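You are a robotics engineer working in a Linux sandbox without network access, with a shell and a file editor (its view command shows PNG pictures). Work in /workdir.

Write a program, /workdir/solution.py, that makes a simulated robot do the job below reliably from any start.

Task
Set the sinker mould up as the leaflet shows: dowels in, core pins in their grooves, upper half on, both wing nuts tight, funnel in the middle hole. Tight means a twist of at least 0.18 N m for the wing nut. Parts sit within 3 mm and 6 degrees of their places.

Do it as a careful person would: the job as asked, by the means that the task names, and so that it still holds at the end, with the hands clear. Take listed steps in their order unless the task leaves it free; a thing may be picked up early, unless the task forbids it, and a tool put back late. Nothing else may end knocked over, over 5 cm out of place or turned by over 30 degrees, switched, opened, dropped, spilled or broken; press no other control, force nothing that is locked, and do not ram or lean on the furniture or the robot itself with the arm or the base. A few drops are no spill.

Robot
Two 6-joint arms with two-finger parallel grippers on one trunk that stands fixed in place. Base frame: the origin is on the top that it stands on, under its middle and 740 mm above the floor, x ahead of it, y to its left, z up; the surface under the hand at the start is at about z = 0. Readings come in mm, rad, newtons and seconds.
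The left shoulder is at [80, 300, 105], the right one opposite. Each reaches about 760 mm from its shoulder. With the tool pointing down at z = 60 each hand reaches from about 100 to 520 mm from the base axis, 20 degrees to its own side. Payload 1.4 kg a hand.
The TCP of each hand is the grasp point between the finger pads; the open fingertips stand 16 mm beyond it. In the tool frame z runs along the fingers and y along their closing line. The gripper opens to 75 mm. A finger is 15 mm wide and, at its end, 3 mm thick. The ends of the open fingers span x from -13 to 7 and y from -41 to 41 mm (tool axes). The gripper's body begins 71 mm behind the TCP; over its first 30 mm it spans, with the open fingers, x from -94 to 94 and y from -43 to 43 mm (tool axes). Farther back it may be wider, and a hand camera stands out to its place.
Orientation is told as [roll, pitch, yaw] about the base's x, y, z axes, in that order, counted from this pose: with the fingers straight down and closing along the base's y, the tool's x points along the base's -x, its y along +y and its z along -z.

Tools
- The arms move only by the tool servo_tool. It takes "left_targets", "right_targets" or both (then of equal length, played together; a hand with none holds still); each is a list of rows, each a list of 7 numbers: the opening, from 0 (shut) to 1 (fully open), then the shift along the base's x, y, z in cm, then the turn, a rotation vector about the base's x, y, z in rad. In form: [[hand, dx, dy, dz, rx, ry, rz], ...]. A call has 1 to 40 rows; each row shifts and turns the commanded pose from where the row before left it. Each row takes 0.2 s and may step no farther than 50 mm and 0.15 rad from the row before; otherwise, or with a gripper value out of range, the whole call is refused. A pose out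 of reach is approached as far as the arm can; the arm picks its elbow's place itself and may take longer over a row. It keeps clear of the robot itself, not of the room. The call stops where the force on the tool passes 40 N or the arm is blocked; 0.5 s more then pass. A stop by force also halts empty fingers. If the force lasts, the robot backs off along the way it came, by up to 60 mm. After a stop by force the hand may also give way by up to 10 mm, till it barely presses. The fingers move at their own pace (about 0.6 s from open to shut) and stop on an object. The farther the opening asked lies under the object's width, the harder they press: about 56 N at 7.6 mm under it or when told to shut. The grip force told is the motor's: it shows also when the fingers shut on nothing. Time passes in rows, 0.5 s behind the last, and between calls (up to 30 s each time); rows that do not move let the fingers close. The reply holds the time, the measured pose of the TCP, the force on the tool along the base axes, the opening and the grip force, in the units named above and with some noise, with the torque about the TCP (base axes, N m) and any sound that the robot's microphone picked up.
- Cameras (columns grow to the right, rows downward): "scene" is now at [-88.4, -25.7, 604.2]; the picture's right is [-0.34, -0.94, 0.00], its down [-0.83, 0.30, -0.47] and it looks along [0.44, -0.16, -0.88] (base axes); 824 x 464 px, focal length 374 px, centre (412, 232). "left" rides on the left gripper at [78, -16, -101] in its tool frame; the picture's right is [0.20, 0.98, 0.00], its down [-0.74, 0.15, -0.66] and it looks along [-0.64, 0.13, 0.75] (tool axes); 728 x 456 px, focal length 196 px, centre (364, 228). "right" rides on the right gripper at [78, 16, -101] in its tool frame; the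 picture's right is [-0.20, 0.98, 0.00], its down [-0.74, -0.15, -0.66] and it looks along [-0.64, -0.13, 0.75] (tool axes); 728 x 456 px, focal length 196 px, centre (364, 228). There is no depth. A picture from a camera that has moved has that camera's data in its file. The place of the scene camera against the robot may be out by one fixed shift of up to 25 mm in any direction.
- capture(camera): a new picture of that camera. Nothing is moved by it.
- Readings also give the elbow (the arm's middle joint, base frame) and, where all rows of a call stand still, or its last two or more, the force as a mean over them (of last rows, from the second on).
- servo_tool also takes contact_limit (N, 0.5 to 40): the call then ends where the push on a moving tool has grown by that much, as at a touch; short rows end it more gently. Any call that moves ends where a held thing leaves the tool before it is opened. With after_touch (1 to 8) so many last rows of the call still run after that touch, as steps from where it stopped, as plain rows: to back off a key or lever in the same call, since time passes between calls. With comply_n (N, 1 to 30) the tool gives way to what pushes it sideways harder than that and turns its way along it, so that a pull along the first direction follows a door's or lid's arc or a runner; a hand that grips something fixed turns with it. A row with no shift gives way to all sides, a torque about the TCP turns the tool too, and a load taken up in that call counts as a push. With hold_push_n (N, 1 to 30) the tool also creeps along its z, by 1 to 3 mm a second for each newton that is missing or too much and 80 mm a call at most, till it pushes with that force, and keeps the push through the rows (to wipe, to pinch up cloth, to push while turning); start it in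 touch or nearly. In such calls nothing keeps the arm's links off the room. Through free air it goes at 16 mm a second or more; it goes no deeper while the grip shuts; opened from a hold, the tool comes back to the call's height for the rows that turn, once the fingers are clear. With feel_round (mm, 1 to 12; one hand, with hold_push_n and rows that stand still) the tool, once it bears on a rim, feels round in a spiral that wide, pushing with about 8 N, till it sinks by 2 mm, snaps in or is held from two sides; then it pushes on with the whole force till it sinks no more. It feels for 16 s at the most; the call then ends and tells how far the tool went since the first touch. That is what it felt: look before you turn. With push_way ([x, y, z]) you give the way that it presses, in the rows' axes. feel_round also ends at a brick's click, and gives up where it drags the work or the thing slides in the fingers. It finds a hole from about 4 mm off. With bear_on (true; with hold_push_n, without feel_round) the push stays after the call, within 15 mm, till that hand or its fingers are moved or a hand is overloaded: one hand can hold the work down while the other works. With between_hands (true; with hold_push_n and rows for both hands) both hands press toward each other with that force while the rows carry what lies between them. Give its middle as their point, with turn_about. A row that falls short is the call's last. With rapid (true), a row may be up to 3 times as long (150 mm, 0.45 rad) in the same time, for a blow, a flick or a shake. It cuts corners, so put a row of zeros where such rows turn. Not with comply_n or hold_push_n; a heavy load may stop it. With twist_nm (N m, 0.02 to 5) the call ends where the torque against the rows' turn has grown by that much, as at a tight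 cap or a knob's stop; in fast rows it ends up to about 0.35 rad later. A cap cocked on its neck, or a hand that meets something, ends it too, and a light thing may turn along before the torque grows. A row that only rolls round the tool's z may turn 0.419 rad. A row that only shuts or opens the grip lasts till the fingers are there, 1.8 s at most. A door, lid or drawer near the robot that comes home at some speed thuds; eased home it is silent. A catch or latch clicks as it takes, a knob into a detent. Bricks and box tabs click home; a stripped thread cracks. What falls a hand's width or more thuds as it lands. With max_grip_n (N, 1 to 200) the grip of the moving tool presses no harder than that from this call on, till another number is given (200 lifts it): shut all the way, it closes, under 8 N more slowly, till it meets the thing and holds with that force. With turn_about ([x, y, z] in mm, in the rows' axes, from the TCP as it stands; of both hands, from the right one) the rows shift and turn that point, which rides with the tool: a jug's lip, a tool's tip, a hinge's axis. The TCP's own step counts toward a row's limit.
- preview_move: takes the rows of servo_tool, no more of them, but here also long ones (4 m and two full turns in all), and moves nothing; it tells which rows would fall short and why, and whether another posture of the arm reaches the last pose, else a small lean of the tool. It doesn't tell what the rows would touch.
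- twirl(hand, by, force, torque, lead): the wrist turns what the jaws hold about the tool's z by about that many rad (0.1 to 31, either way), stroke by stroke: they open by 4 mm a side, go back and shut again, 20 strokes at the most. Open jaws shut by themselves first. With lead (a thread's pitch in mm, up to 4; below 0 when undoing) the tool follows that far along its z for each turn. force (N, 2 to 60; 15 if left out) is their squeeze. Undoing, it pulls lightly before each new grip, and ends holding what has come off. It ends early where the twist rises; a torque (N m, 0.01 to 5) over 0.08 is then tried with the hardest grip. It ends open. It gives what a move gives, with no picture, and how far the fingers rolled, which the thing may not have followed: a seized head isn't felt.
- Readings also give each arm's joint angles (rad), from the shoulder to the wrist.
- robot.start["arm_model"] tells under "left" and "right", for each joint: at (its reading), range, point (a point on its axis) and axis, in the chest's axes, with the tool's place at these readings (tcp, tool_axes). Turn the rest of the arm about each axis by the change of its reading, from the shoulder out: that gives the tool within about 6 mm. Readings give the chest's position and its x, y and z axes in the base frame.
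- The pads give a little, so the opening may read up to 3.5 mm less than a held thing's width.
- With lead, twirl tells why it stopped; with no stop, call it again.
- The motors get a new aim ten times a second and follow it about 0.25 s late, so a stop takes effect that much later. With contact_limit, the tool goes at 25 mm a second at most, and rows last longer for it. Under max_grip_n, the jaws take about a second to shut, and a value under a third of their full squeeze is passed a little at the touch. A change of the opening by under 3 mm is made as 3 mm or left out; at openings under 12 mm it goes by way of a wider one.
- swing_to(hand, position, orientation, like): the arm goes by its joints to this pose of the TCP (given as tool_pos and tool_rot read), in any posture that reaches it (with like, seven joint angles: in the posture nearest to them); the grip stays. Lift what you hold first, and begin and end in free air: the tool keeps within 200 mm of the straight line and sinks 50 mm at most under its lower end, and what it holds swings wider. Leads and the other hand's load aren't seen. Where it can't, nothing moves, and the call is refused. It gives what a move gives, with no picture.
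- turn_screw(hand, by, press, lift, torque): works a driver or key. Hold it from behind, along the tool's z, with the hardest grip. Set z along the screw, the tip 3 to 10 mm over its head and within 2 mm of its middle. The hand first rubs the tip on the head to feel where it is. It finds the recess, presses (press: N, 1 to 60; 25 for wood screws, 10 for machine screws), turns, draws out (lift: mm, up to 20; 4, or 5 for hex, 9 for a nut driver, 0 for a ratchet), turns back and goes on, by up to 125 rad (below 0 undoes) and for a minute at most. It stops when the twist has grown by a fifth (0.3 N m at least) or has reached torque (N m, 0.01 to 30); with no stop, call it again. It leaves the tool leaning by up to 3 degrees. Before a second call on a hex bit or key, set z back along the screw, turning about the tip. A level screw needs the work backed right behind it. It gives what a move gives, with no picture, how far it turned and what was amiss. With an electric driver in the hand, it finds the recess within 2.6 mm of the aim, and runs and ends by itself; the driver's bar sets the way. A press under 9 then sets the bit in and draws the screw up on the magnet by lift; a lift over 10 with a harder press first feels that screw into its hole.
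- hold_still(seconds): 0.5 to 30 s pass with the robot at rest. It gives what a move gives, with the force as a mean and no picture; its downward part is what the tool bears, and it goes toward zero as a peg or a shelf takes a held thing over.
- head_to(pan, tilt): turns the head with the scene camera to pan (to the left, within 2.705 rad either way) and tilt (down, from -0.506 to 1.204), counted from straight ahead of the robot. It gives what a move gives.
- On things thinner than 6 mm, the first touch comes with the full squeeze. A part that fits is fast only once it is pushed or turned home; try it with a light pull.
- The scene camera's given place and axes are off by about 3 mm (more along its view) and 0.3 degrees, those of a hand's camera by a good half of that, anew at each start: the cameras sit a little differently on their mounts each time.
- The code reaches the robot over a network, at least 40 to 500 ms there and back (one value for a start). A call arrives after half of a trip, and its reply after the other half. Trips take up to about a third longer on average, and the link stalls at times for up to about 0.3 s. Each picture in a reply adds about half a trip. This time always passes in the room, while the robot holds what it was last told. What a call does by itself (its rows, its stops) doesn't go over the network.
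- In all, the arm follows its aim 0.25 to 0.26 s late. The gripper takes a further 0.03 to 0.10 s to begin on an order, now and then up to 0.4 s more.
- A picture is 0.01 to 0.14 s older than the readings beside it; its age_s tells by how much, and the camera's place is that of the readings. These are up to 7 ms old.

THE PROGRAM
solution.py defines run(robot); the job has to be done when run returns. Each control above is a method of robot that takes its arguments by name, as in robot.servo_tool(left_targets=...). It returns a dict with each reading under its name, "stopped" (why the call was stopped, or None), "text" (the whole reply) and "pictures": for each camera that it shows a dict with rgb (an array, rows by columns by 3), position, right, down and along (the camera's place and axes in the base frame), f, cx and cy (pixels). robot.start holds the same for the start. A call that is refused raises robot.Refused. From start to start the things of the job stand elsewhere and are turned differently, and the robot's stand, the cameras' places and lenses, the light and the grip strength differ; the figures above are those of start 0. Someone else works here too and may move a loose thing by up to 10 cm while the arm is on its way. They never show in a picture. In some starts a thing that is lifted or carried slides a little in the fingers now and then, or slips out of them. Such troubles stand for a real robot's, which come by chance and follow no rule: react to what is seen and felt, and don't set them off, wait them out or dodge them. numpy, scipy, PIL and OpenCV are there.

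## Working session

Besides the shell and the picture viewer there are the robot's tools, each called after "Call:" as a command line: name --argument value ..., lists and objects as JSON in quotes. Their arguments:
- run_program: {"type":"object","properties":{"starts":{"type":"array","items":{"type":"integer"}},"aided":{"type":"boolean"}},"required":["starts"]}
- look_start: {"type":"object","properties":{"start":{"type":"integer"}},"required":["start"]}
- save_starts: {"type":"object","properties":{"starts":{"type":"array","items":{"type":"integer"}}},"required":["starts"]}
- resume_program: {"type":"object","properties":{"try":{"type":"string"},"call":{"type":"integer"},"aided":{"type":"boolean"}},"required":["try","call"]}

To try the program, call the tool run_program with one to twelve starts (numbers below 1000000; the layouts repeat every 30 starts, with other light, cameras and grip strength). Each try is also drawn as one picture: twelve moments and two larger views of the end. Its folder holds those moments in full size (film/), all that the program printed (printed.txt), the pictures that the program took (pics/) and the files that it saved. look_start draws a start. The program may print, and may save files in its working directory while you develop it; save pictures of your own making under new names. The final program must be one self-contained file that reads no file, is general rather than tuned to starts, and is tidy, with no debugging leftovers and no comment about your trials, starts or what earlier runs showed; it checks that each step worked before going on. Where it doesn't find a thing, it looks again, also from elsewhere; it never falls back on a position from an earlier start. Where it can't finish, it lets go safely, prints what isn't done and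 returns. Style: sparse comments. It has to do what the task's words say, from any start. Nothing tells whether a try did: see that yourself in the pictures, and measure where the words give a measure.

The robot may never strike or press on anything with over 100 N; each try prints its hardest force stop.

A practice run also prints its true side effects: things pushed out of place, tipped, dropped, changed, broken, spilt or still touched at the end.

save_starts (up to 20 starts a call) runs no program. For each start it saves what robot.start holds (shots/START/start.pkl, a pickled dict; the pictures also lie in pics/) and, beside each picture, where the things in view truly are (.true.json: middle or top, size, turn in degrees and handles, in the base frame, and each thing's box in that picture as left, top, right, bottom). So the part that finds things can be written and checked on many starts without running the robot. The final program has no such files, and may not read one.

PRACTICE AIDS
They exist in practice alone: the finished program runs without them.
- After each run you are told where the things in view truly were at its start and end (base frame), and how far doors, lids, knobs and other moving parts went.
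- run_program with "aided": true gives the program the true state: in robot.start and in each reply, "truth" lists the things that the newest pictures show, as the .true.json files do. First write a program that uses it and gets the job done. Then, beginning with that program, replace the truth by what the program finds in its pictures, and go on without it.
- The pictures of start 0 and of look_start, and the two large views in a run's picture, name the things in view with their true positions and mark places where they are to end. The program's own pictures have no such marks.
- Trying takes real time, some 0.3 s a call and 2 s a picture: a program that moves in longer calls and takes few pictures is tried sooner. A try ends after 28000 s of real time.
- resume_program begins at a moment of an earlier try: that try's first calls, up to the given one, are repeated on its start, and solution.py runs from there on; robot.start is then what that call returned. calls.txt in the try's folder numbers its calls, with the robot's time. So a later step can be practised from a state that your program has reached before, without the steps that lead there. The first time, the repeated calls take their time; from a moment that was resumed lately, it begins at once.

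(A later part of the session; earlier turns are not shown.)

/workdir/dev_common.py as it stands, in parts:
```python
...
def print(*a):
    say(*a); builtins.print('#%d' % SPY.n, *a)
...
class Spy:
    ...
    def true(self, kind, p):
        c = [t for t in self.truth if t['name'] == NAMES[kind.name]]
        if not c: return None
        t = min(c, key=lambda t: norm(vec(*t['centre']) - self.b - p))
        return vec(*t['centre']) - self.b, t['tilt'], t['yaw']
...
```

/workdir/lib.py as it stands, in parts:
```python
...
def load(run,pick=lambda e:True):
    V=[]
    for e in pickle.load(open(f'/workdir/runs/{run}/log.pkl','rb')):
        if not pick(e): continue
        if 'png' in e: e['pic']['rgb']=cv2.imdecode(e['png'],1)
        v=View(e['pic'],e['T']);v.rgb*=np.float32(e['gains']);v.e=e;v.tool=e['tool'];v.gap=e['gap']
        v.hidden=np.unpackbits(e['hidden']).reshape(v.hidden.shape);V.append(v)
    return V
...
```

```bash
cd /workdir && cat dev_common.py lib.py t_x.py t_pl.py sh.sh mk.sh; ls runs | tail -12; ls runs/024_start0
```

```text
import pickle, time, builtins
OUT = []
CAP = 1150
def say(*a):
    OUT.append(' '.join(str(x) for x in a))
def print(*a):
    say(*a); builtins.print('#%d' % SPY.n, *a)
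np.set_printoptions(precision=2, suppress=True, linewidth=170)
DEG = vec(1, 1, 1, 57.3, 57.3, 57.3)
LOG = []
NAMES = {'funnel': 'pouring funnel', 'wing nut': 'wing nut', 'dowel': 'steel dowel', 'core pin': 'core pin', 'upper half': 'upper mould half'}
class Spy:
    def __init__(self, robot):
        self.r, self.start, self.Refused, self.truth, self.n = robot, robot.start, robot.Refused, robot.start.get('truth', []), 0
        b = [t for t in self.truth if t['name'] == 'casting board']
        self.b = vec(*b[0]['centre'][:2], 0) if b else np.zeros(3)
    def __getattr__(self, name):
        def call(**kw):
            self.n += 1
            if self.n > CAP: raise RuntimeError('cap')
            r = getattr(self.r, name)(**kw)
            if name == 'capture': self.truth = r.get('truth', [])
            else:
                if r.get('stopped') or 'sound' in r['text'].lower() or 'heard' in r['text'].lower(): say('   #%d' % self.n, name, 'STOP', r.get('stopped'), [l for l in r['text'].split('\n') if 'sound' in l.lower() or 'heard' in l.lower()])
            return r
        return call
    def true(self, kind, p):
        c = [t for t in self.truth if t['name'] == NAMES[kind.name]]
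        if not c: return None
        t = min(c, key=lambda t: norm(vec(*t['centre']) - self.b - p))
        return vec(*t['centre']) - self.b, t['tilt'], t['yaw']
SPY = None
def spy(robot):
    global SPY
    SPY = Spy(robot)
    return SPY
def keep(view, tag='', **kw):
    ok, jpg = cv2.imencode('.png', view.picture['rgb'])
    LOG.append(dict(pic=dict(view.picture, rgb=None), png=jpg, T=view.T, tool=view.tool, gap=getattr(view, 'gap', 0), tag=tag, n=SPY.n,
                    truth=[dict(t, centre=vec(*t['centre']) - SPY.b) for t in SPY.truth],
                    gains=view.rgb.sum((0, 1)) / view.picture['rgb'].sum((0, 1)), hidden=np.packbits(view.hidden > 0), **kw))
_look, _over = Bench.look, Bench.overview
def look(self, hand, *a, **k):
    v = _look(self, hand, *a, **k); keep(v, hand.side, parts=[(p.kind.name, p.T) for p in self.parts], fit=v.fit); return v
def over(self):
    v = _over(self); keep(v, 'scene', base=self.base, leaflet=self.leaflet); return v
Bench.look, Bench.overview = look, over
def tilt(T): return np.degrees(np.arccos(np.clip(T[2, 2], -1, 1)))
def note(what, part, score=0, T=None, *more):
    if T is None: return say('#%d' % SPY.n, what, part.kind.name, 'none')
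    t = SPY.true(part.kind, T[:3, 3])
    say('#%d' % SPY.n, what, part.kind.name, '%.2f' % score, T[:3, 3].round(1), 't%.0f' % tilt(T), '' if t is None else '| err %s t%s' % ((T[:3, 3] - t[0]).round(1), t[1]), *more)
def save():
    pickle.dump(LOG, open('log.pkl', 'wb')); open('notes.txt', 'w').write('\n'.join(OUT) + '\n')
def state(tag, h, T=None):
    say('#%d' % SPY.n, tag, h.side[0], h.T[:3, 3].round(1) if T is None else (gap_to(T, h.T) * DEG).round(1), 'F', h.force.round(1), 'M', h.torque, 'gap', h.gap)
def show(T):
    return '%d,%d,%d y%d p%d r%d' % (*T[:3, 3], np.degrees(np.arctan2(-T[0, 1], T[1, 1])), np.degrees(np.arcsin(-T[2, 0])), np.degrees(np.arcsin(T[2, 1])))
def mark(c):
    LOG[-1].update(held=c.held, kind=c.kind.name, carry=id(c), width=c.move.width)
_run = run
def run(robot):
    robot = spy(robot)
    try:
        _run(robot)
    except Exception:
        import traceback; print(traceback.format_exc()[-600:])
    finally:
        save()
import glob,pickle
for f in sorted(glob.glob('/workdir/src/[a-y]_*.py')): exec(compile(open(f).read(),f,'exec'))
np.set_printoptions(precision=2,suppress=True,linewidth=170)
DEG=vec(1,1,1,57.3,57.3,57.3)
from mont import mont
def views(run,tag=None):
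    out=[]
    for e in pickle.load(open(f'/workdir/runs/{run}/log.pkl','rb')):
        if tag is not None and not e['tag'].startswith(tag): continue
        v=View(e["pic"],e["T"]);v.rgb*=np.float32(e.get("gains",1));v.e=e;v.tool=e['tool'];v.gap=e['gap']
        if e['tool'] is not None: v.hide_hand(e['tool'],e['gap'])
        out.append(v)
    return out
def ortho(v,T,half,res=.1,grid=5,gamma=.8):
    a,b=np.meshgrid(np.arange(-half[0],half[0],res),np.arange(half[1],-half[1],-res))
    im=sample(v.e['pic']['rgb'].astype('f4'),v.project(apply(T,np.stack([a,b,a*0],-1))))
    im=(255*np.clip(im[:,:,::-1]/255,0,1)**gamma).astype(np.uint8).copy()
    for t in np.arange(-200,200,grid):
        for u in np.arange(-200,200,grid): cv2.circle(im,(int((t+half[0])/res),int((half[1]-u)/res)),1 if t and u else 2,(0,255,0),-1)
    return im
def zoom(v,P,r=40,k=5,marks=(),gamma=.8):
    c=np.round(v.project(vec(*P))).astype(int)
    M=np.array([[k,0,(r-c[0])*k+(k-1)/2],[0,k,(r-c[1])*k+(k-1)/2]],float)
    im=cv2.warpAffine((255*(v.e['pic']['rgb'][:,:,::-1]/255.)**gamma).astype(np.uint8),M,(2*r*k,2*r*k),flags=cv2.INTER_CUBIC)
    for i,m in enumerate(marks):
        for u in v.project(m): cv2.circle(im,tuple(np.clip(np.round((M@[*u,1])*16),-1e6,1e6).astype(int)),14,[(0,255,0),(255,0,255),(255,255,0)][i%3],-1,cv2.LINE_AA,4)
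    return im[::-1,::-1].copy() if v.tool is not None else im
def load(run,pick=lambda e:True):
    V=[]
    for e in pickle.load(open(f'/workdir/runs/{run}/log.pkl','rb')):
        if not pick(e): continue
        if 'png' in e: e['pic']['rgb']=cv2.imdecode(e['png'],1)
        v=View(e['pic'],e['T']);v.rgb*=np.float32(e['gains']);v.e=e;v.tool=e['tool'];v.gap=e['gap']
        v.hidden=np.unpackbits(e['hidden']).reshape(v.hidden.shape);V.append(v)
    return V
def crop(v,P,mm=32,size=150,image=None,marks=()):
    c=v.project(vec(*P)); d=apply(inv(v.T),vec(*P))[2]; k=size/(2*mm*v.f/d)
    M=np.array([[k,0,size/2-c[0]*k],[0,k,size/2-c[1]*k]])
    im=cv2.warpAffine(np.clip(v.rgb[:,:,::-1]*1.2 if image is None else image,0,255).astype('u1'),M,(size,size),flags=cv2.INTER_CUBIC)
    if im.ndim==2: im=cv2.cvtColor(im,cv2.COLOR_GRAY2BGR)
    for i,m in enumerate(marks):
        for u in v.project(m): cv2.circle(im,tuple(np.clip(np.round((M@[*u,1])*16),-1e6,1e6).astype(int)),8,[(0,255,0),(255,0,255),(255,255,0)][i%3],-1,cv2.LINE_AA,4)
    return im[::-1,::-1].copy() if v.tool is not None else im
exec(open('lib.py').read())
import sys,time
class Fake:
    def __init__(s,n): s.start=pickle.load(open(f'shots/{n%30}/start.pkl','rb'))
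    def capture(s,camera): return s.start
    def head_to(s,**k): print('head')
KINDS={k.name:k for k in (DOWEL,PIN,UPPER,NUT,FUNNEL)}
NAMES = {'funnel': 'pouring funnel', 'wing nut': 'wing nut', 'dowel': 'steel dowel', 'core pin': 'core pin', 'upper half': 'upper mould half'}
def note(*a): pass
def setup(run,V):
    B=Bench(Fake(int(run.split('start')[1]))); B.leaflet=None
    B.parts=[Part(KINDS[k],T) for k,T in V[-1].e['parts']]
    return B,Eyes(B)
def redo(run,ns,name,P,ims=None,likely=False):
    V=load(run,lambda e:e['n'] in ns); B,E=setup(run,V); kind=KINDS[name]
    part=min([p for p in B.every(kind) if p.T is not None],key=lambda p:norm(p.place-P))
    t0=time.time(); vs=E.clear_views(part,V); sc,T=locate(vs,kind,part.mark,B.relief([part]),[part.T]*likely)
    t=min([t for t in V[-1].e['truth'] if t['name']==NAMES[name]],key=lambda t:norm(t['centre']-P))
    print(ns,name,'%.2f'%sc,T[:3,3]-t['centre'],np.degrees(np.arccos(T[2,2])).round(),t['tilt'],'t%.1f'%(time.time()-t0))
    if ims is not None:
        for v in vs: ims.append(crop(v,apply(T,kind.mark),30,200,marks=[outline(v,coloured(kind,T)).point])); ims.append(crop(v,apply(T,kind.mark),30,200,likeness(v,kind)*180+(v.hidden>0)*70))
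    return T
if __name__=='__main__':
    ims=[];r='023_start0'
    redo(r,(507,509),'core pin',vec(-73,160,28),ims); redo(r,(666,668),'core pin',vec(42,160,28)); redo(r,(661,663),'core pin',vec(-83,-50,52))
    redo(r,(1228,1230),'wing nut',vec(-60,-85,88),ims); redo(r,(1374,1376),'wing nut',vec(-60,-85,81),ims); redo(r,(1378,1380),'wing nut',vec(-60,-85,81),ims)
    redo(r,(503,505),'dowel',vec(-76,68,54)); redo(r,(1164,1166),'upper half',vec(-60,0,61))
    mont(ims,'pics/m.png',4,None,1,False)
exec(open('t_d.py').read().split("if __name__")[0])
def show(T):
    yaw=np.degrees(np.arctan2(T[0,1]*-1,T[1,1])); 
    return '%d,%d,%d y%d p%d r%d'%(*T[:3,3],yaw,np.degrees(np.arcsin(-T[2,0])),np.degrees(np.arcsin(T[2,1])))
ims=[]
for s in map(int,sys.argv[1:]):
    V=load(f'010_start{s}'); B=bench(s,V); B.base[:2,3]=V[0].e['base'][:2,3]; solids=B.backdrop(); rel=B.relief()
    for t in [t for t in V[0].e['truth'] if t['name']==NAMES[NUT] or t['name']==NAMES[FUNNEL]]:
        kind=NUT if t['name']==NAMES[NUT] else FUNNEL
        c=t['centre']; near=sorted([v for v in V[1:] if v.shows(c)],key=lambda v:norm(v.T[:3,3]-c))[:4]
        sc,T=locate([masked(v,kind,solids,c) for v in near],kind,c,rel)
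        if sc>.6: B.parts.append(Part(kind,T)); B.parts[-1].views=near
    B.parts=[p for p in B.parts if p.kind is not PIN]; B.parts[0].T=UPPER_SEAT
    print('== start',s)
    for p in B.every(NUT):
        rel=B.relief([p]); t0=time.time()
        m=plan(B.hands,rel,p.T,goal_station(NUT,SEATS[NUT][0]),())
        print(p.place.round(),np.degrees(np.arcsin(p.T[2,:3])).round(),m and ('%.1f'%m.cost,int(m.width),m.hand.side[0],show(m.start@m.grip),show(m.end@m.grip)),'t%.0f'%(time.time()-t0))
#!/bin/bash
# sh.sh run pattern
grep -E "${2:-PLAN|STOP|Setback|AGAIN|twists|confirm|Cannot|Not done|set up}" /workdir/runs/$1/notes.txt | sed 's/  */ /g; s/\[ /[/g' | cut -c1-${3:-150}
#!/bin/bash
cd /workdir; cat src/[a-y]_*.py "$@" > solution.py; python3 -m py_compile solution.py
021_start0
021_start2
022_start0
022_start2
023_start0
023_start2
024_start0
024_start1
024_start2
024_start3
024_start4
024_start5
calls.txt
film
film.png
log.pkl
notes.txt
pics
printed.txt
solution.py
```

```bash
cd /workdir && ./sh.sh 024_start3 'funnel|STOP|Setback|Cannot|at grip|shut' 170 | tail -60
```

```text
#830 shut 37 l [0.6 1. -1.1 0.3 0.3 0.2] F [-0.5 0.5 0.1] M [0.04 0.02 0.01] gap 36.8
#833 lifted funnel 0.00 [144. -54.2 31.8] t63 | err [8. -20.2 -6.2] t7 [-4.92 0. 19.28]
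#835 brought funnel 0.00 [-53.5 -0.8 115.2] t3 | err [1.5 5.2 -22.8] t61
#844 hover funnel 0.00 [-60.5 -0. 90.7] t0 | err [1.5 4. -23.3] t64 [-0.5 -0. -1.3]
#846 in funnel 0.00 [-60. 0.1 81.6] t0 | err [2. 4.1 -22.4] t64
#850 examine funnel 0.08 [-59.1 -0.8 80.9] t0 | err [2.9 4.2 -3.1] t67
#852 examine funnel 0.16 [-59.2 0.9 78.6] t1 | err [2.8 5.9 -5.4] t67
#854 examine funnel 0.22 [-60.2 0.9 80.6] t0 | err [1.8 5.9 -3.4] t67
#856 examine funnel 0.16 [-59.6 -0.2 80.4] t0 | err [2.4 4.8 -3.6] t67
#865 examine funnel 0.10 [-59.9 -0.4 80.8] t0 | err [2.1 4.6 -3.2] t67
#867 examine funnel 0.08 [-59.9 -0.4 80.8] t0 | err [2.1 4.6 -3.2] t67
#869 examine funnel none
#871 examine funnel none
#873 examine funnel none
#875 examine funnel none
#885 examine funnel 0.84 [-202.9 -13. 19. ] t180 | err [1.1 0. -0. ] t180
#887 examine funnel 0.82 [-202.6 -13.2 19.1] t180 | err [1.4 -0.2 0.1] t180
Setback: the funnel was not where it had been.
#889 examine funnel 0.82 [-202.4 -13.9 19. ] t180 | err [1.6 -0.9 -0. ] t180
#891 examine funnel 0.83 [-203.5 -13. 19.1] t180 | err [0.5 0. 0.1] t180
PLAN funnel 22.8 right 34.0 -201,-13,33 y-30 p0 r0 -> -188,9,36 y-2 p0 r0 False
#893 refresh funnel 0.78 [-203.1 -13.2 19.6] t179 | err [0.9 -0.2 0.6] t180
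#898 at grip 16.9 r [0.1 0.9 -1.1 0. -0. -0.1] F [-0.9 -4. -1.1] M [0.06 0.01 -0.01] gap 51.8
#900 shut 34 r [0.1 3.3 5.9 0.9 0. -0.1] F [-0.1 -0.6 2.3] M [-0.12 -0.05 -0.01] gap 25.5
 #902 servo_tool STOP stopped in row 2 (right hand): the held thing left the tool; the commanded pose is now the measured one []
Setback: the funnel slipped out of the fingers.
#906 examine funnel 0.80 [-201.9 -14.1 19. ] t180 | err [1.1 -1.1 -0. ] t180
#908 examine funnel 0.80 [-202.4 -13.2 19.1] t180 | err [0.6 -0.2 0.1] t180
PLAN funnel 22.7 right 34.0 -200,-11,33 y45 p0 r0 -> -188,10,36 y6 p0 r0 False
#910 refresh funnel 0.81 [-202.5 -13.4 19.3] t179 | err [0.5 -0.4 0.3] t180
#915 at grip 13.4 r [-0.4 -0.2 0.4 0.1 -0.1 0. ] F [0.6 1.6 0.6] M [-0.06 0.04 0. ] gap 52.1
#917 shut 34 r [0.7 -1. 4.3 0.1 -0.2 -0. ] F [-0.2 -1.4 1.8] M [0.05 -0.04 0.01] gap 26.9
 #919 servo_tool STOP stopped in row 2 (right hand): the held thing left the tool; the commanded pose is now the measured one []
Setback: the funnel slipped out of the fingers.
#923 examine funnel 0.82 [-200.5 -13.6 19. ] t180 | err [1.5 0.4 -0. ] t180
#925 examine funnel 0.81 [-200.9 -14. 19.1] t180 | err [1.1 0. 0.1] t180
PLAN funnel 22.7 right 34.0 -198,-13,33 y0 p0 r0 -> -188,9,36 y-20 p0 r0 False
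#927 refresh funnel 0.84 [-200.4 -14.1 19. ] t178 | err [1.6 -0.1 0. ] t180
#932 at grip 14.4 r [0.4 -0.2 -0. -0.2 0.1 -0.1] F [0.5 0.2 0.8] M [-0.1 0.03 0.03] gap 51.8
#934 shut 34 r [1.3 -1.2 5.1 0.4 0.1 0.3] F [-0.1 -0.7 2.1] M [0.03 -0.11 -0.02] gap 26.9
 #936 servo_tool STOP stopped in row 2 (right hand): the held thing left the tool; the commanded pose is now the measured one []
Setback: the funnel slipped out of the fingers.
#940 examine funnel 0.78 [-200.4 -15.3 19. ] t180 | err [1.6 -1.3 0. ] t180
#942 examine funnel 0.80 [-201.1 -14.3 19.1] t180 | err [0.9 -0.3 0.1] t180
PLAN funnel 22.9 right 32.0 -201,-16,35 y75 p0 r0 -> -191,8,38 y47 p0 r0 False
#944 refresh funnel 0.84 [-201. -14.4 19.2] t178 | err [1. -0.4 0.2] t180
#949 at grip 20.3 r [-0.2 0.1 -0.3 0.2 -0.1 0.2] F [0.4 0.4 0.7] M [-0.02 0. 0.01] gap 51.1
#951 shut 32 r [-0.1 -0.7 -0.8 -0.4 0.3 0.1] F [-0.1 -0.3 1.6] M [0.12 -0.04 0. ] gap 31.1
 #953 servo_tool STOP stopped in row 2 (right hand): the held thing left the tool; the commanded pose is now the measured one []
Setback: the funnel slipped out of the fingers.
#957 examine funnel 0.80 [-201.1 -14. 19. ] t180 
#959 examine funnel 0.79 [-200.8 -14.5 19.1] t180 
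PLAN funnel 22.9 left 34.0 -200,-10,33 y-90 p0 r0 -> -188,13,36 y-108 p0 r0 False
#962 refresh funnel 0.83 [-200.8 -14.6 19.5] t179 
#967 at grip 19.1 l [-0.5 0.4 0.2 -0. 0.1 -0.3] F [-0.8 -0.9 0.9] M [0.02 -0.01 0.04] gap 51.8
#969 shut 34 l [-0.7 -0.6 3.1 -0.2 0.4 -0.3] F [0.2 -0.7 2.4] M [-0.01 0.02 0.01] gap 28.3
 #971 servo_tool STOP stopped in row 2 (left hand): the held thing left the tool; the commanded pose is now the measured one []
Setback: the funnel slipped out of the fingers.
Cannot go on: the funnel slipped out of the fingers.
Not done: funnel.
```

View /workdir/runs/024_start3/film.png

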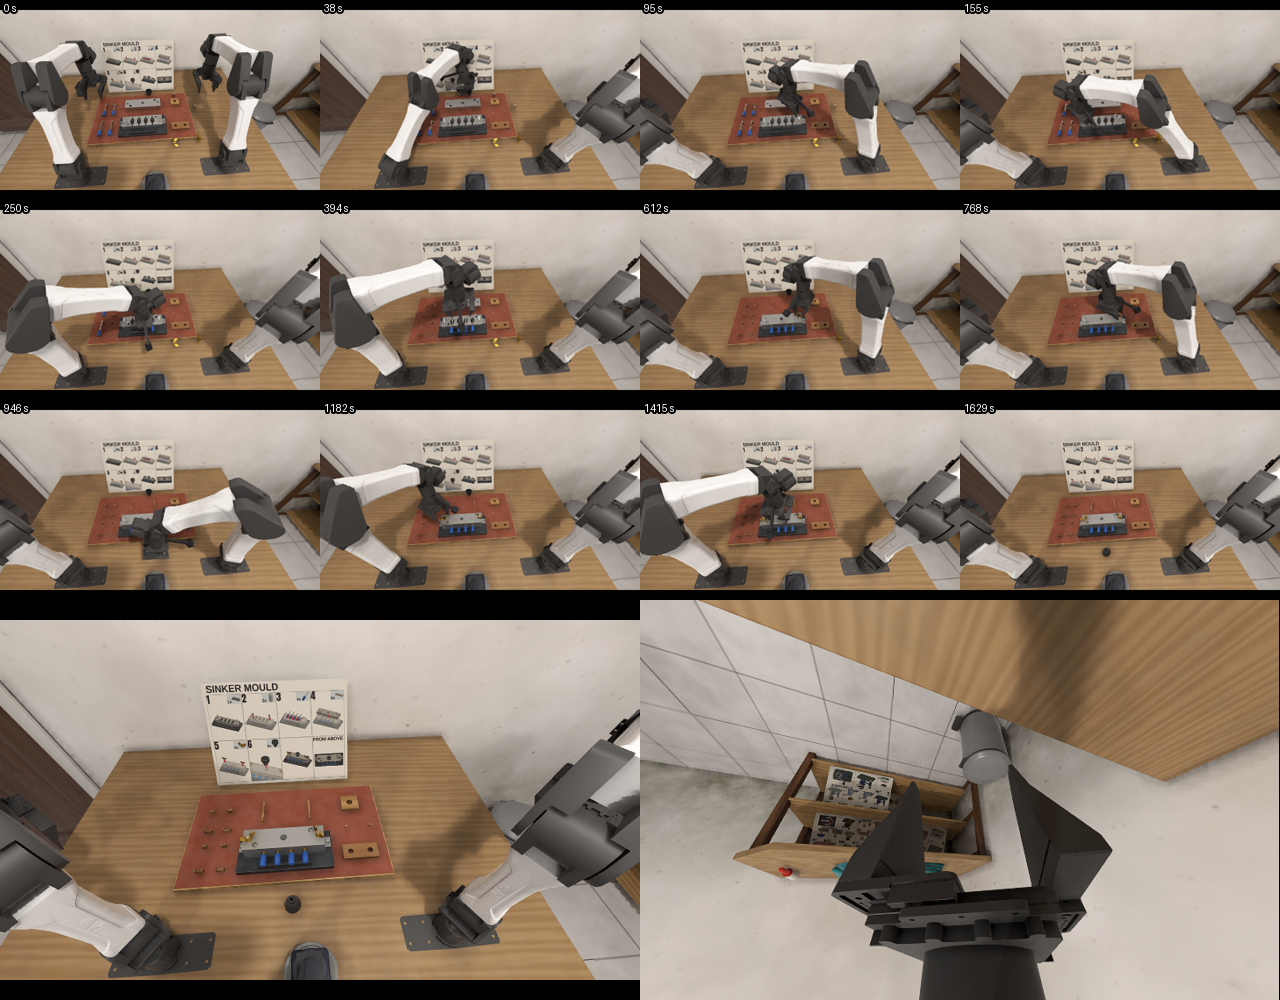

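```bash
cd /workdir && ./sh.sh 024_start3 'funnel' 170 | head -12; for s in 0 1 2 4 5; do echo == $s; ./sh.sh 024_start$s 'funnel' 150 | head -24; done
```

```text
#23 examine funnel 0.77 [157.4 -57.9 28.2] t65 | err [13.4 -21.9 -4.8] t0
#25 examine funnel 0.76 [150.3 -57.8 28.3] t65 | err [6.3 -21.8 -4.7] t0
PLAN funnel 8.2 left 37.5 144,-41,38 y-77 p47 r13 -> -59,1,99 y59 p-14 r0 True
#823 refresh funnel 0.64 [149.5 -58.3 28.1] t65 | err [5.5 -22.3 -4.9] t0
#833 lifted funnel 0.00 [144. -54.2 31.8] t63 | err [8. -20.2 -6.2] t7 [-4.92 0. 19.28]
#835 brought funnel 0.00 [-53.5 -0.8 115.2] t3 | err [1.5 5.2 -22.8] t61
#844 hover funnel 0.00 [-60.5 -0. 90.7] t0 | err [1.5 4. -23.3] t64 [-0.5 -0. -1.3]
#846 in funnel 0.00 [-60. 0.1 81.6] t0 | err [2. 4.1 -22.4] t64
#850 examine funnel 0.08 [-59.1 -0.8 80.9] t0 | err [2.9 4.2 -3.1] t67
#852 examine funnel 0.16 [-59.2 0.9 78.6] t1 | err [2.8 5.9 -5.4] t67
#854 examine funnel 0.22 [-60.2 0.9 80.6] t0 | err [1.8 5.9 -3.4] t67
#856 examine funnel 0.16 [-59.6 -0.2 80.4] t0 | err [2.4 4.8 -3.6] t67
== 0
#24 examine funnel 0.89 [-21. -189.2 28.2] t65 | err [13. -17.2 -4.8] t0
#26 examine funnel 0.86 [-33.8 -172. 32.9] t0 | err [0.2 -0. -0.1] t0
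Not done: dowel, core pin, core pin, core pin, core pin, upper half, wing nut, wing nut, funnel.
== 1
#24 examine funnel 0.89 [-4.2 -223.6 28.2] t65 | err [14.8 -9.6 -4.8] t0
#26 examine funnel 0.86 [-18.6 -213.9 33.1] t0 | err [0.4 0.1 0.1] t0
PLAN funnel 5.0 right 37.5 -18,-213,53 y46 p0 r0 -> -60,0,100 y-45 p0 r0 True
#860 refresh funnel 0.87 [-18.2 -213.6 33.3] t1 | err [0.8 0.4 0.3] t0
#870 lifted funnel 0.00 [-17.1 -213.3 49. ] t1 | err [0.9 0.7 0. ] t0 [-0.03 0. 21.47]
#872 brought funnel 0.00 [-59.5 -3.3 103. ] t1 | err [0.5 -0.3 0. ] t1
#877 hover funnel 0.00 [-60. -0.1 91. ] t0 | err [1. -1.1 0. ] t1 [0. -0.1 -1. ]
#879 in funnel 0.00 [-60.5 -1.1 80.9] t0 | err [0.5 -1.1 -0.1] t1
#883 examine funnel 0.08 [-62. 0. 80.4] t0 | err [-1. 0. 2.4] t0
#885 examine funnel 0.07 [-61.7 -0.8 80.4] t0 | err [-0.7 -0.8 2.4] t0
#887 examine funnel 0.07 [-61.7 -0.4 80.4] t0 | err [-0.7 -0.4 2.4] t0
#889 examine funnel 0.11 [-61.5 -0.3 79.2] t0 | err [-0.5 -0.3 1.2] t0
#898 examine funnel 0.33 [-62.5 0.3 79.8] t0 | err [-1.5 0.3 1.8] t0
#900 examine funnel 0.21 [-62.5 0.3 79.8] t0 | err [-1.5 0.3 1.8] t0
#902 examine funnel 0.42 [-62.4 -0. 79.8] t0 | err [-1.4 -0. 1.8] t0
#904 examine funnel 0.31 [-60.9 -0.2 78. ] t0 | err [0.1 -0.2 0. ] t0
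#906 examine funnel 0.25 [-60.9 -0.2 78. ] t0 | err [0.1 -0.2 0. ] t0
#908 examine funnel none
#910 examine funnel 0.00 [41.6 -44.2 33. ] t0 | err [102.6 -44.2 -45. ] t0
#921 examine funnel 0.05 [-285.8 -429.2 14.2] t65 | err [-224.8 -429.2 -63.8] t0
#923 examine funnel 0.03 [-285.8 -429.2 14.2] t65 | err [-224.8 -429.2 -63.8] t0
#926 examine funnel 0.36 [-62.5 0.1 80. ] t0 | err [-1.5 0.1 2. ] t0
#928 examine funnel 0.25 [-61.1 0.2 78.1] t0 | err [-0.1 0.2 0.1] t0
#930 examine funnel none
== 2
#24 examine funnel 0.89 [-38.5 -241.4 33. ] t0 | err [0.5 -0.4 0. ] t0
#26 examine funnel 0.87 [-38.6 -241. 33.1] t0 | err [0.4 -0. 0.1] t0
PLAN funnel 5.4 right 37.5 -39,-241,53 y20 p7 r0 -> -60,0,99 y59 p7 r0 True
#819 refresh funnel 0.92 [-38.8 -241.1 33.4] t1 | err [0.2 -0.1 0.4] t0
#829 lifted funnel 0.00 [-40. -241.4 49.1] t1 | err [1. -0.4 1.1] t1 [0.78 0. 18.23]
#831 brought funnel 0.00 [-60.2 -0.7 109.5] t1 | err [0.8 0.3 0.5] t1
#836 hover funnel 0.00 [-59.4 0.2 91. ] t0 | err [0.6 1.2 0. ] t1 [0.6 0.2 -1. ]
#838 in funnel 0.00 [-59.9 1.4 82. ] t0 | err [0.1 0.4 0. ] t1
#842 examine funnel 0.22 [-61.2 -0.5 80.5] t0 | err [-1.2 -1.5 2.5] t0
#844 examine funnel 0.15 [-61.2 -0.5 80.5] t0 | err [-1.2 -1.5 2.5] t0
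#846 examine funnel 0.05 [-60. 0. 81.] t0 | err [0. -1. 3.] t0
#848 examine funnel 0.13 [-61.2 -0.5 80.5] t0 | err [-1.2 -1.5 2.5] t0
#857 examine funnel 0.16 [-61.4 1.1 80.2] t0 | err [-1.4 0.1 2.2] t0
#859 examine funnel 0.12 [-60.6 0.3 79.2] t0 | err [-0.6 -0.7 1.2] t0
#861 examine funnel 0.55 [-61.8 0.3 80. ] t0 | err [-1.8 -0.7 2. ] t0
#863 examine funnel 0.33 [-61.8 0.3 80. ] t0 | err [-1.8 -0.7 2. ] t0
#865 examine funnel 0.27 [-61.8 0.3 80. ] t0 | err [-1.8 -0.7 2. ] t0
#867 examine funnel none
#869 examine funnel 0.00 [48.1 -66.6 28.2] t65 | err [108.1 -67.6 -49.8] t0
#880 examine funnel none
#882 examine funnel none
#884 examine funnel 0.05 [-60. 0. 81.] t0 | err [1. -1. 3.] t0
#886 examine funnel 0.31 [-62.1 0. 80. ] t0 | err [-1.1 -1. 2. ] t0
#888 examine funnel 0.24 [-62.1 0. 80. ] t0 | err [-1.1 -1. 2. ] t0
== 4
#24 examine funnel 0.86 [-58.3 -290. 19. ] t0 | err [0.7 0. 0. ] t0
#26 examine funnel 0.85 [-58.2 -290. 19. ] t0 | err [0.8 0. 0. ] t0
Not done: wing nut, wing nut, funnel.
== 5
#24 examine funnel 0.89 [48.4 -245.8 33. ] t0 | err [0.4 0.2 -0. ] t0
#26 examine funnel 0.87 [48.5 -245.9 33. ] t0 | err [0.5 0.1 -0. ] t0
PLAN funnel 5.6 right 37.5 47,-246,52 y32 p7 r0 -> -60,0,99 y59 p7 r0 True
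#719 refresh funnel 0.87 [48.5 -246. 33. ] t1 | err [0.5 0. 0. ] t0
#729 lifted funnel 0.00 [47.6 -246.5 44.7] t1 | err [0.6 0.5 -0.3] t2 [0.54 0. 19.17]
#734 examine funnel 0.58 [35.6 -206.3 28.2] t65 | err [6.6 10.7 -0.8] t66
#736 examine funnel 0.84 [30. -217.1 28.2] t65 | err [1. -0.1 -0.8] t66
PLAN funnel 7.3 right 37.5 13,-221,38 y15 p49 r0 -> -59,-1,99 y-59 p-14 r0 True
#738 refresh funnel 0.63 [30. -217.1 27.6] t65 | err [1. -0.1 -1.4] t66
#748 lifted funnel 0.00 [26.1 -218.4 41.6] t64 | err [0.1 -0.4 -0.4] t64 [-3.21 0. 19.75]
#750 brought funnel 0.00 [-52.7 -3.7 111.4] t2 | err [0.3 -0.7 0.4] t2
#759 hover funnel 0.00 [-60.7 0.4 92.9] t0 | err [0.3 -0.6 0.9] t4 [-0.7 0.4 0.9]
#766 hover funnel 0.00 [-59.4 0.2 91.1] t0 | err [0.6 -0.8 1.1] t4 [0.6 0.2 -0.9]
#800 in funnel 0.00 [-60.9 -1.5 82.2] t0 | err [0.1 -0.5 0.2] t4
#804 examine funnel 0.05 [-60. 0. 81.] t0 | err [1. 1. 3.] t0
#806 examine funnel 0.14 [-61.7 -1.3 80. ] t0 | err [-0.7 -0.3 2. ] t0
#808 examine funnel 0.21 [-61.8 -1.3 80. ] t0 | err [-0.8 -0.3 2. ] t0
#810 examine funnel 0.14 [-61.8 -1.3 80. ] t0 | err [-0.8 -0.3 2. ] t0
#819 examine funnel 0.16 [-62.2 0.4 80.1] t0 | err [-1.2 1.4 2.1] t0
#821 examine funnel 0.12 [-61.4 -0.5 79.1] t0 | err [-0.4 0.5 1.1] t0
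#823 examine funnel 0.09 [-61.6 -1.8 80.1] t0 | err [-0.6 -0.8 2.1] t0
#825 examine funnel 0.08 [-61.6 -1.8 80.1] t0 | err [-0.6 -0.8 2.1] t0
#835 examine funnel 0.19 [-61.9 0.1 80.3] t0 | err [-0.9 1.1 2.3] t0
#837 examine funnel 0.13 [-61.9 0.1 80.3] t0 | err [-0.9 1.1 2.3] t0
```

```bash
cd /workdir && python3 - <<'E'
import json,glob
for s in range(30):
    T=json.load(open(glob.glob(f'shots/{s}/pics/*scene.true.json')[0])) if glob.glob(f'shots/{s}/pics/*scene.true.json') else json.load(open(glob.glob(f'shots/{s}/*scene*.true.json')[0]))
    if isinstance(T,dict): T=T.get('things',T)
    b=[t for t in T if t['name']=='casting board'][0]['centre']
    o=[]
    for n in ('pouring funnel','steel dowel','wing nut'):
        for t in T:
            if t['name']==n: o.append('%s(%d,%d,%d t%d)'%(n.split()[1][0],t['centre'][0]-b[0],t['centre'][1]-b[1],t['centre'][2],t['tilt']))
    print(s,int(b[0]),int(b[1]),' '.join(o))
E
```

```text
0 340 0 f(-34,-172,33 t0) d(15,-141,28 t0) d(-120,-281,6 t90) n(17,-291,8 t90) n(-41,-241,22 t90)
1 290 0 f(-19,-214,33 t0) d(108,-280,14 t0) d(5,-134,28 t0) n(129,-249,22 t90) n(-164,-195,8 t90)
2 340 0 f(-39,-241,33 t0) d(128,-141,28 t0) d(97,-138,28 t0) n(-171,-120,7 t122) n(140,-196,22 t90)
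3 340 50 f(144,-36,33 t0) d(33,-295,14 t0) d(121,-187,28 t0) n(-168,-154,9 t81) n(-157,-268,11 t70)
4 340 0 f(-59,-290,19 t0) d(160,-238,14 t0) d(-27,-242,28 t0) n(139,-115,22 t90) n(76,-234,22 t90)
5 340 0 f(48,-246,33 t0) d(-171,-234,14 t0) d(127,-180,28 t0) n(-99,-258,22 t90) n(-177,-133,8 t90)
6 340 0 f(-44,-251,33 t0) d(-175,-206,14 t0) d(33,-284,14 t0) n(135,-176,22 t90) n(146,-112,22 t90)
7 290 0 f(-11,-316,19 t0) d(138,-215,28 t0) d(50,-278,14 t0) n(-49,-238,22 t90) n(10,-174,22 t90)
8 340 0 f(110,-214,33 t3) d(30,-241,28 t0) d(12,-278,14 t0) n(-7,-218,22 t90) n(-24,-293,8 t90)
9 340 0 f(134,38,33 t0) d(128,-90,28 t0) d(54,-315,14 t0) n(77,-262,22 t90) n(158,-169,10 t72)
10 340 0 f(-134,-283,19 t0) d(21,-314,14 t0) d(-184,-193,14 t0) n(-139,-158,22 t90) n(-25,-250,22 t90)
11 340 0 f(93,-141,33 t0) d(162,-104,14 t0) d(-1,-324,14 t0) n(-43,-306,8 t90) n(126,-244,22 t90)
12 290 0 f(147,40,33 t0) d(27,-272,14 t0) d(76,-281,6 t90) n(147,-240,22 t90) n(148,-85,22 t90)
13 340 0 f(57,-139,33 t0) d(-142,-214,28 t0) d(-105,-295,14 t0) n(103,-272,11 t72) n(19,-281,9 t80)
14 340 0 f(15,-302,19 t0) d(89,-292,14 t0) d(24,-213,28 t0) n(125,43,22 t90) n(-89,-260,22 t90)
15 340 0 f(-29,-293,19 t0) d(71,-251,28 t0) d(-190,-164,14 t0) n(146,-4,22 t90) n(164,-208,11 t180)
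16 340 0 f(-72,-295,19 t0) d(127,-212,28 t0) d(-170,-204,14 t0) n(124,-129,22 t90) n(-164,-123,8 t90)
17 340 50 f(-74,-299,14 t65) d(129,-72,28 t0) d(-169,-185,14 t0) n(121,-134,22 t90) n(-153,-279,8 t90)
18 290 -50 f(143,-163,33 t0) d(-163,-179,14 t0) d(98,-262,28 t0) n(-46,-313,8 t90) n(-169,-122,8 t90)
19 340 0 f(19,-176,33 t0) d(-176,-214,14 t0) d(-32,-148,28 t0) n(64,-281,9 t80) n(135,-233,22 t90)
20 340 100 f(110,-147,33 t0) d(-10,-316,14 t0) d(45,-303,14 t0) n(-165,-207,8 t90) n(-74,-283,8 t90)
21 340 -100 f(146,-126,33 t0) d(-161,141,14 t0) d(-131,-235,28 t0) n(172,21,8 t90) n(-42,-311,8 t90)
22 340 0 f(148,-128,33 t0) d(-131,-139,28 t0) d(112,-256,28 t0) n(-99,-280,11 t0) n(-10,-161,22 t90)
23 340 0 f(-172,-198,19 t0) d(-130,-177,28 t0) d(68,-279,14 t0) n(27,-219,22 t90) n(-72,-290,8 t90)
24 340 0 f(3,-217,33 t0) d(-157,-224,14 t0) d(-84,-308,14 t0) n(136,-161,22 t90) n(69,-293,8 t90)
25 340 50 f(-170,-247,19 t0) d(-18,-328,14 t0) d(89,-247,28 t0) n(136,-49,22 t90) n(1,-273,11 t71)
26 340 100 f(-139,-181,33 t0) d(73,-248,28 t0) d(124,-244,28 t0) n(-147,-245,22 t90) n(18,-304,8 t90)
27 340 0 f(129,-208,33 t0) d(-146,-218,28 t0) d(-184,-117,14 t0) n(43,-280,8 t90) n(142,-75,22 t90)
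28 340 0 f(117,-286,14 t67) d(23,-172,28 t0) d(-149,-134,28 t0) n(25,-294,8 t90) n(148,34,22 t90)
29 340 0 f(9,-187,33 t0) d(142,31,28 t0) d(122,-159,28 t0) n(-7,-294,8 t90) n(110,-255,22 t90)
```

```bash
cd /workdir && for s in 0 1 2 3 4 5; do echo == $s; ./sh.sh 024_start$s 'lifted|brought|STOP|Setback' 120 | sed -E 's/ 0.00 \[[^]]*\]//' | awk '{printf "%s; ", $0} END{print ""}' | sed 's/ | err//g; s/lifted/L/g; s/brought/B/g; s/the commanded pose is now the measured one//g; s/servo_tool//g' | cut -c1-2600; done
```

```text
== 0
#54 L dowel t1 [-0.1 -0.1 -0.5] t0 [0. 0. 12.91]; #56 B dowel t0 [0.6 0.7 -0.9] t0; #82 L dowel t90 [0.2 -1.3 -0.1] t90 [4.59 0. 16.31]; #84 B dowel t1 [0.1 0.6 1.2] t1; Setback: the dowel does not go in.; 
== 1
#54 L dowel t1 [0.5 0.5 -0.5] t0 [-0.41 0. 13.23]; #56 B dowel t0 [0.2 -0. -0.8] t1; Setback: the dowel is not where it was.; #89 L dowel t0 [0.2 0.3 -0.3] t1 [1.62 0. 18.19]; #91 B dowel t0 [0.1 0.6 0.2] t0; #140 L core pin t93 [1. 0.4 -1.1] t90 [-22.78 0. 13.22]; #142 B core pin t90 [1.2 0.2 -0.6] t87; #173 L core pin t91 [0. -0.4 -0.7] t90 [-20.94 0. 13.25]; #175 B core pin t90 [-0.2 -0.3 -0.3] t90; #211 L core pin t90 [1. 0.2 1. ] t90 [-23.13 0. 11.33]; #213 B core pin t90 [1.3 -0.1 1.3] t91; #242 L core pin t91 [0.2 -0.2 0.8] t90 [-23.55 0. 13.93]; #244 B core pin t90 [0.1 0.4 1. ] t89; #274 L core pin t92 [-3.1 1.4 2. ] t90 [-0.36 0. 11.43]; #276 B core pin t90 [-0.8 3.9 3.7] t89; #302 L core pin t92 [1.9 -0.4 -0.4] t90 [-21.29 0. 14.87]; #304 B core pin t90 [1.9 0.4 -1.2] t88; #343 L upper half t0 [-0.2 0.6 0.2] t0 [-0.86 -0. 13.28]; #345 B upper half t1 [0.6 0.6 1. ] t1;  #372  STOP stopped in row 1 (right hand): the held thing left the tool; the commanded pose is now the measure; Setback: the fingers closed to 0 mm on the wing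 nut.; #392 L wing nut t92 [-3.4 -5. -0.8] t90 [-6.62 -0.83 18.88]; #394 B wing nut t92 [6. -4.7 -0.7] t90; #419 L wing nut t89 [-1.1 -1.6 -0.4] t89 [0.54 -0. 10.89];  #420  STOP stopped in row 16 (right hand): the held thing left the tool; the commanded pose is now the measur; Setback: the right hand was stopped: stopped in row 16 (right hand): the held thing left the tool; the commanded pose is; #438 L wing nut t1 [0.4 0. 0.5] t2 [0.45 -0. 9.82]; #440 B wing nut t1 [-0.5 0.8 0.7] t2; #619 L wing nut t91 [0.1 0.6 0.6] t90 [3.97 -0. 11.11];  #620  STOP stopped in row 4 (right hand): the held thing left the tool; the commanded pose is now the measure; Setback: the right hand was stopped: stopped in row 4 (right hand): the held thing left the tool; the commanded pose is ; #639 L wing nut t91 [0.7 0. 0.5] t91 [5.87 -0. 7.92]; #641 B wing nut t90 [-0. 1.2 0.1] t91; #671 L wing nut t90 [1.4 2.3 0.8] t90 [0.56 -0. 10.76]; #673 B wing nut t9 [-0.5 2.6 2. ] t10; #697 L wing nut t1 [0.6 -0.6 -0.8] t2 [0.04 -0. 8.13]; #699 B wing nut t1 [1.8 1.1 -0.4] t3; #870 L funnel t1 [0.9 0.7 0. ] t0 [-0.03 0. 21.47]; #872 B funnel t1 [0.5 -0.3 0. ] t1;  #931  STOP stopped in row 23 (right hand): the force on the tool passed its limit at 40 N (the readings are f; Setback: the right hand was stopped: stopped in row 23 (right hand): the force on the tool passed its limit at 40 N (the; Setback: the funnel is not where it was.; Setback: the funnel was not where it had been.; #1024 L funnel t66 [0.9 -0.1 0.1] t66 [-11.39 0. 14.8 ]; #1026 B funnel t65
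== 2
#54 L dowel t0 [0.2 -0.3 -0.5] t0 [1.61 0. 15.42]; #56 B dowel t1 [-0.1 -0.4 -0.4] t1; #85 L dowel t0 [0.4 0.4 -1. ] t1 [-0.64 0. 18.56]; #87 B dowel t1 [0.3 -0.4 -0.6] t2; #117 L core pin t90 [1.4 0.4 0.4] t90 [-23.43 0. 16.49]; #119 B core pin t90 [1.9 0. 0.5] t90; #150 L core pin t90 [-0.2 0.2 0.1] t90 [-22.69 0. 12.53]; #152 B core pin t90 [-0.1 0.2 0.2] t90; #187 L core pin t90 [1.3 0.1 -0. ] t91 [-20.88 0. 14.67]; #189 B core pin t89 [1.1 -0. 0.6] t90; #219 L core pin t90 [1. 0.1 -0. ] t90 [-22.57 0. 12.82]; #221 B core pin t90 [0.8 0.4 0.4] t90; #252 L core pin t90 [1.1 0.6 0.2] t91 [-21.6 0. 16.95]; #254 B core pin t90 [0.9 -0.4 0.3] t90; #287 L upper half t2 [-0.2 -1.6 0.5] t1 [-1.24 0. 15.01]; #289 B upper half t1 [0.1 -1.5 5.4] t1; #326 L wing nut t124 [-1.5 -0.1 -2.1] t112 [2.32 -3.81 10.34]; #328 B wing nut t125 [1.1 -2.4 -1. ] t114; #358 L wing nut t115 [0.9 -0.9 0.1] t121 [-0.3 -0. 9.31]; #360 B wing nut t92 [0.4 -1.1 1.2] t98; #385 L wing nut t88 [2.3 -4.1 1.8] t89 [0.81 -0. 8.08]; #387 B wing nut t21 [-0.5 -0.3 5.1] t22; #411 L wing nut t1 [-0.5 1. 0.7] t1 [2.44 -0. 8.66]; #413 B wing nut t1 [0.4 -0.8 -0.8] t2;  #582  STOP stopped in row 2 (right hand): the held thing left the tool; the commanded pose is now the measure; Setback: the fingers closed to 0 mm on the wing nut.; #600 L wing nut t1 [-4.8 2.6 -0.9] t1 [3.32 -0.07 18.79]; #602 B wing nut t1 [-0.2 -4.4 -1. ] t1; #626 L wing nut t1 [-0. -4. -0.4] t1 [-0.49 -0. 8.51]; #628 B wing nut t0 [0.1 0.1 0.8] t1; #653 L wing nut t1 [-0.3 -1.6 -0.6] t1 [-0.59 -0. 9.6 ]; #655 B wing nut t0 [0.3 -0. -1.2] t1; #829 L funnel t1 [1. -0.4 1.1] t1 [0.78 0. 18.23]; #831 B funnel t1 [0.8 0.3 0.5] t1; Setback: a funnel cannot be found.; 
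== 3
#54 L dowel t0 [1. -0.3 -0.1] t0 [0.36 0. 13.91]; #56 B dowel t1 [0.6 0.2 -0.1] t1; #88 L dowel t0 [-0.1 -0.3 0.3] t0 [0.76 0. 15.68]; #90 B dowel t0 [-0.6 -0.7 -0.4] t0; #133 L core pin t90 [0.6 -0.4 0.6] t90 [-21.72 0. 13.22]; #135 B core pin t89 [0.3 0.1 0.4] t90; #167 L core pin t92 [0.4 -0.3 0.1] t91 [-21.97 0. 15.72]; #169 B core pin t90 [0.2 0.4 -0.5] t88; #200 L core pin t91 [0.2 -0. -0.1] t90 [-22.65 0. 12.4 ]; #202 B core pin t90 [0.1 -0.2 -0.1] t89; #235 L core pin t90 [-1.9 0.4 -0.8] t90 [0.16 0. 10.86]; #237 B core pin t90 [-1.2 1.6 0.5] t90; #263 L core pin t92 [2. 0.4 -2.3] t90 [-21.57 0. 15.16]; #265 B core pin t90 [0. -0. -1.8] t88; #302 L upper half t0 [0.6 -0. 0.2] t1 [1.03 0. 15.57]; #304 B upper half t1 [1.1 -0.1 0.8] t1; #335 L wing nut t79 [-1.2 -0.6 1.4] t82 [-4.44 -5.42 18.05]; #337 B wing nut t79 [-1. -0.5 2.2] t82; #366 L wing nut t90 [1. -0.9 1. ] t90 [-2.03 -0. 12.25]; #368 B wing nut t11 [-0.1 -0.5 2.7] t11; #392 L wing nut t2 [-0.2 0.5 0.4] t1 [0.41 -0. 10.14]; #394 B wing nut t1 [0.4 0.3 1.3] t2; #571 L wing nut t71 [0.5 -0.5 0.7] t70 [10.98 9.02 20.02]; #573 B wing nut t70 [0.7 -1. -0.7] t69; #598 L wing nut t90 [1.3 -0. 0.1] t90 [5.39 -0. 8.46]; #600 B wing nut t89 [0.6 0.3 0.5] t90; #629 L wing nut t89 [-0.4 -2.4 1.8] t89 [2.54 -0. 10.43]; #631 B wing nut t12 [-0.5 -0.9 1.3] t12; #659 L wing nut t1 [0.4 0. -0.5] t0 [0.26 -0. 10.22]; #661 B wing nut t0 [1. 0.5 0.3] t1; #833 L funnel t63 [8. -20.2 -6.2] t7 [-4.92 0. 19.28]; #835 B funnel t3 [1.5 5.2 -22.8] t61; Setback: the funnel was not where it had been.;  #902  STOP stopped in row 2 (right hand): the held thing left the tool; the commanded pose is now the measure; Setback: the funnel slipped out of the fingers.;  #919  STOP stopped in row 2 (right hand): the held thing left the tool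; the commanded pose is now the measure; Setback: the funnel slipped out of the fingers.;  #936  STOP stopped in row 2 (right hand): the held thing left the tool; the commanded pose is now the measure; Setback: the funnel slipped out of the fingers.;  #953  STOP stopped in row 2 (right hand): the held thing left the tool; the commanded pose is now the measure; Setback: the funnel slipped out of the fingers.;  #971  STOP stopped in row 2 (left hand): the held thing left the tool; the commanded pose is now the measured; Setback: the funnel slipped out of the fingers.; 
== 4
#54 L dowel t0 [0.1 0.1 -0.5] t0 [0.79 0. 11.79]; #56 B dowel t1 [0.3 -0.1 -0.3] t0; #81 L dowel t0 [-0.4 0. 0.6] t1 [4.47 0. 15.9 ]; #83 B dowel t1 [0.2 0. 0.6] t1; #126 L core pin t90 [0.8 -0.4 0.5] t90 [-22.73 0. 12.52]; #128 B core pin t90 [1.3 -0.2 0.1] t90; #158 L core pin t91 [0.2 0.1 -0.5] t90 [-23.15 0. 12.01]; #160 B core pin t89 [-0.4 -0.1 0.3] t88; #190 L core pin t90 [0.1 -0.3 0.3] t90 [-23.72 0. 11.91]; #192 B core pin t90 [0.4 -0.2 0.4] t90; #225 L core pin t93 [-0.3 0.8 -1.2] t90 [-24.37 0. 10.67]; #227 B core pin t90 [-0.1 0.2 -0.7] t87; #268 L upper half t3 [-0. 0.1 -0.3] t3 [0.83 0. 15.13]; #270 B upper half t2 [-0.1 -0.3 0.1] t1;  #305  STOP stopped in row 2 (right hand): the held thing left the tool; the commanded pose is now the measure; Setback: the wing nut slipped out of the fingers.; Setback: the fingers closed to 1 mm on the wing nut.; #338 L wing nut t88 [-0.1 0.7 0.4] t90 [-5.47 -0.09 7.82]; #340 B wing nut t89 [-0.5 0.7 0.4] t90; #364 L wing nut t91 [1.1 -0.7 2. ] t90 [1.41 -0.16 7.13]; #366 B wing nut t91 [0.3 -0.6 1.9] t90; #394 L wing nut t90 [0.2 0.7 1.7] t90 [2.25 -0.19 8.43]; #396 B wing nut t90 [-0.1 0.1 1.4] t90; #420 L wing nut t91 [-5. 7.8 1.3] t84 [1.37 -0.43 8.14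]; #422 B wing nut t91 [-4.2 8.3 0.9] t85; #446 L wing nut t89 [-0.7 1.1 -0.6] t90 [-0.33 -3.64 18.71]; #448 B wing nut t89 [-1. 0.9 -0.8] t90;  #469  STOP stopped in row 1 (right hand): the held thing left the tool; the commanded pose is now the measure; #472 L wing nut t92 [-7.1 -5.6 -1.8] t79 [6.69 3.54 18.49]; #474 B wing nut t92 [-5.6 -6.4 -1.8] t78; #498 L wing nut t88 [-1.1 -2.1 -2.2] t89 [6.11 3.62 18.38]; #500 B wing nut t87 [-2.4 -0.8 -2. ] t88; #528 L wing nut t91 [-0.7 -0.4 0.7] t90 [7.21 -6.95 18.58]; #530 B wing nut t91 [-0.3 -0. 0.5] t90; #558 L wing nut t90 [2.2 3.2 0. ] t92 [4.01 3.35 12.4 ]; #560 B wing nut t90 [2.3 3.7 0.1] t92; #584 L wing nut t91 [0.5 -1.8 0.1] t90 [3.38 0.05 8.6 ]; #586 B wing nut t91 [-0.5 -1.5 0.2] t90; Setback: the fingers closed to 0 mm on the wing nut.; #625 L wing nut t90 [0.1 -0.5 -0.8] t81 [3.58 3.19 13.91]; #627 B wing nut t90 [-0. -0.8 -0.7] t81;  #650  STOP stopped in row 2 (right hand): the held thing left the tool; the commanded pose is now the measure; Setback: the wing nut slipped out of the fingers.; #668 L wing nut t91 [0.6 0.3 0.6] t90 [-0.72 -0.59 8.48]; #670 B wing nut t91 [0.8 -0.7 0.5] t90; Setback: the fingers closed to 0 mm on the wing nut.; #709 L wing nut t89 [2. 0.3 0.2] t89 [1.96 2.91 14.93]; #711 B wing nut t90 [1.7 -0.3 0.5] t90;  #736  STOP stopped in row 2 (right hand): the held thing 
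== 5
#67 L dowel t0 [-0.2 -0.2 0.5] t1 [1.22 0. 12.64]; #69 B dowel t0 [-0.1 0.4 0.5] t0; Setback: the dowel is not where it was.; #108 L dowel t0 [0.2 -0.3 0.2] t0 [-0.57 0. 16.34]; #110 B dowel t0 [0.2 0.3 -0.6] t0; #146 L core pin t92 [0.4 0.6 -1.4] t90 [-22.89 0. 11.88]; #148 B core pin t89 [0.4 0.5 -1.2] t87; #182 L core pin t91 [0.7 1. -0.4] t90 [-24.52 0. 12.1 ]; #184 B core pin t89 [0.7 0.3 -0. ] t89; #214 L core pin t91 [-0.2 0.2 -0.4] t90 [-22.8 0. 12.75]; #216 B core pin t90 [-0.4 -0.1 -0.5] t89; #246 L core pin t90 [0.2 -0. -0.3] t90 [-22.48 0. 12.01]; #248 B core pin t90 [0.6 -0.1 0.3] t91; #284 L upper half t2 [0.7 -0. 0.2] t1 [0.28 -0. 14.14]; #286 B upper half t1 [0.5 -0.2 0.3] t1; #317 L wing nut t128 [-0.4 -0.6 -0.2] t122 [-1.65 -0. 12.28]; #319 B wing nut t91 [-0.1 -0.1 0.4] t85; #344 L wing nut t89 [0.8 -1.2 1.1] t89 [0.03 -0. 10.76]; #346 B wing nut t21 [0.3 0.3 1.8] t21; #374 L wing nut t1 [0.3 0.5 -0.2] t0 [0.25 -0. 10.69]; #376 B wing nut t0 [-0.4 0.8 0.3] t0; #535 L wing nut t90 [-0.6 -1.9 0.1] t90 [0.47 -0. 11.66]; #537 B wing nut t20 [1.4 1.2 2.4] t21; #566 L wing nut t1 [0.7 0.1 -0.3] t0 [-0.03 -0. 9.34]; #568 B wing nut t1 [0.2 -0.5 -2. ] t5; #729 L funnel t1 [0.6 0.5 -0.3] t2 [0.54 0. 19.17];  #730  STOP stopped in row 6 (right hand): the held thing left the tool; the commanded pose is now the measure; Setback: the right hand was stopped: stopped in row 6 (right hand): the held thing left the tool; the commanded pose is ; #748 L funnel t64 [0.1 -0.4 -0.4] t64 [-3.21 0. 19.75]; #750 B funnel t2 [0.3 -0.7 0.4] t2; Setback: a funnel cannot be found.; 
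```

```bash
cd /workdir && for s in 1 2 3 4 5; do echo == $s; ./sh.sh 024_start$s 'PLAN wing|at grip|shut|lifted wing|Setback|refresh wing' 200 | awk '/^PLAN wing/{p=($5=="39.0")&&($NF=="False")} p' | sed -E 's/ F \[[^]]*\] M \[[^]]*\]//; s/wing nut //; s/ 0.00 \[[^]]*\]//; s/PLAN /\n/; s/refresh ([0-9.]+) \[[^]]*\]/R \1/; s/ \| err//' | tr '\n' ' ' | sed -E 's/ ([0-9.]+ (right|left))/\n\1/g' | cut -c1-330 | head -9; echo; done
```

```text
== 1

== 2

== 3

== 4

== 5
```

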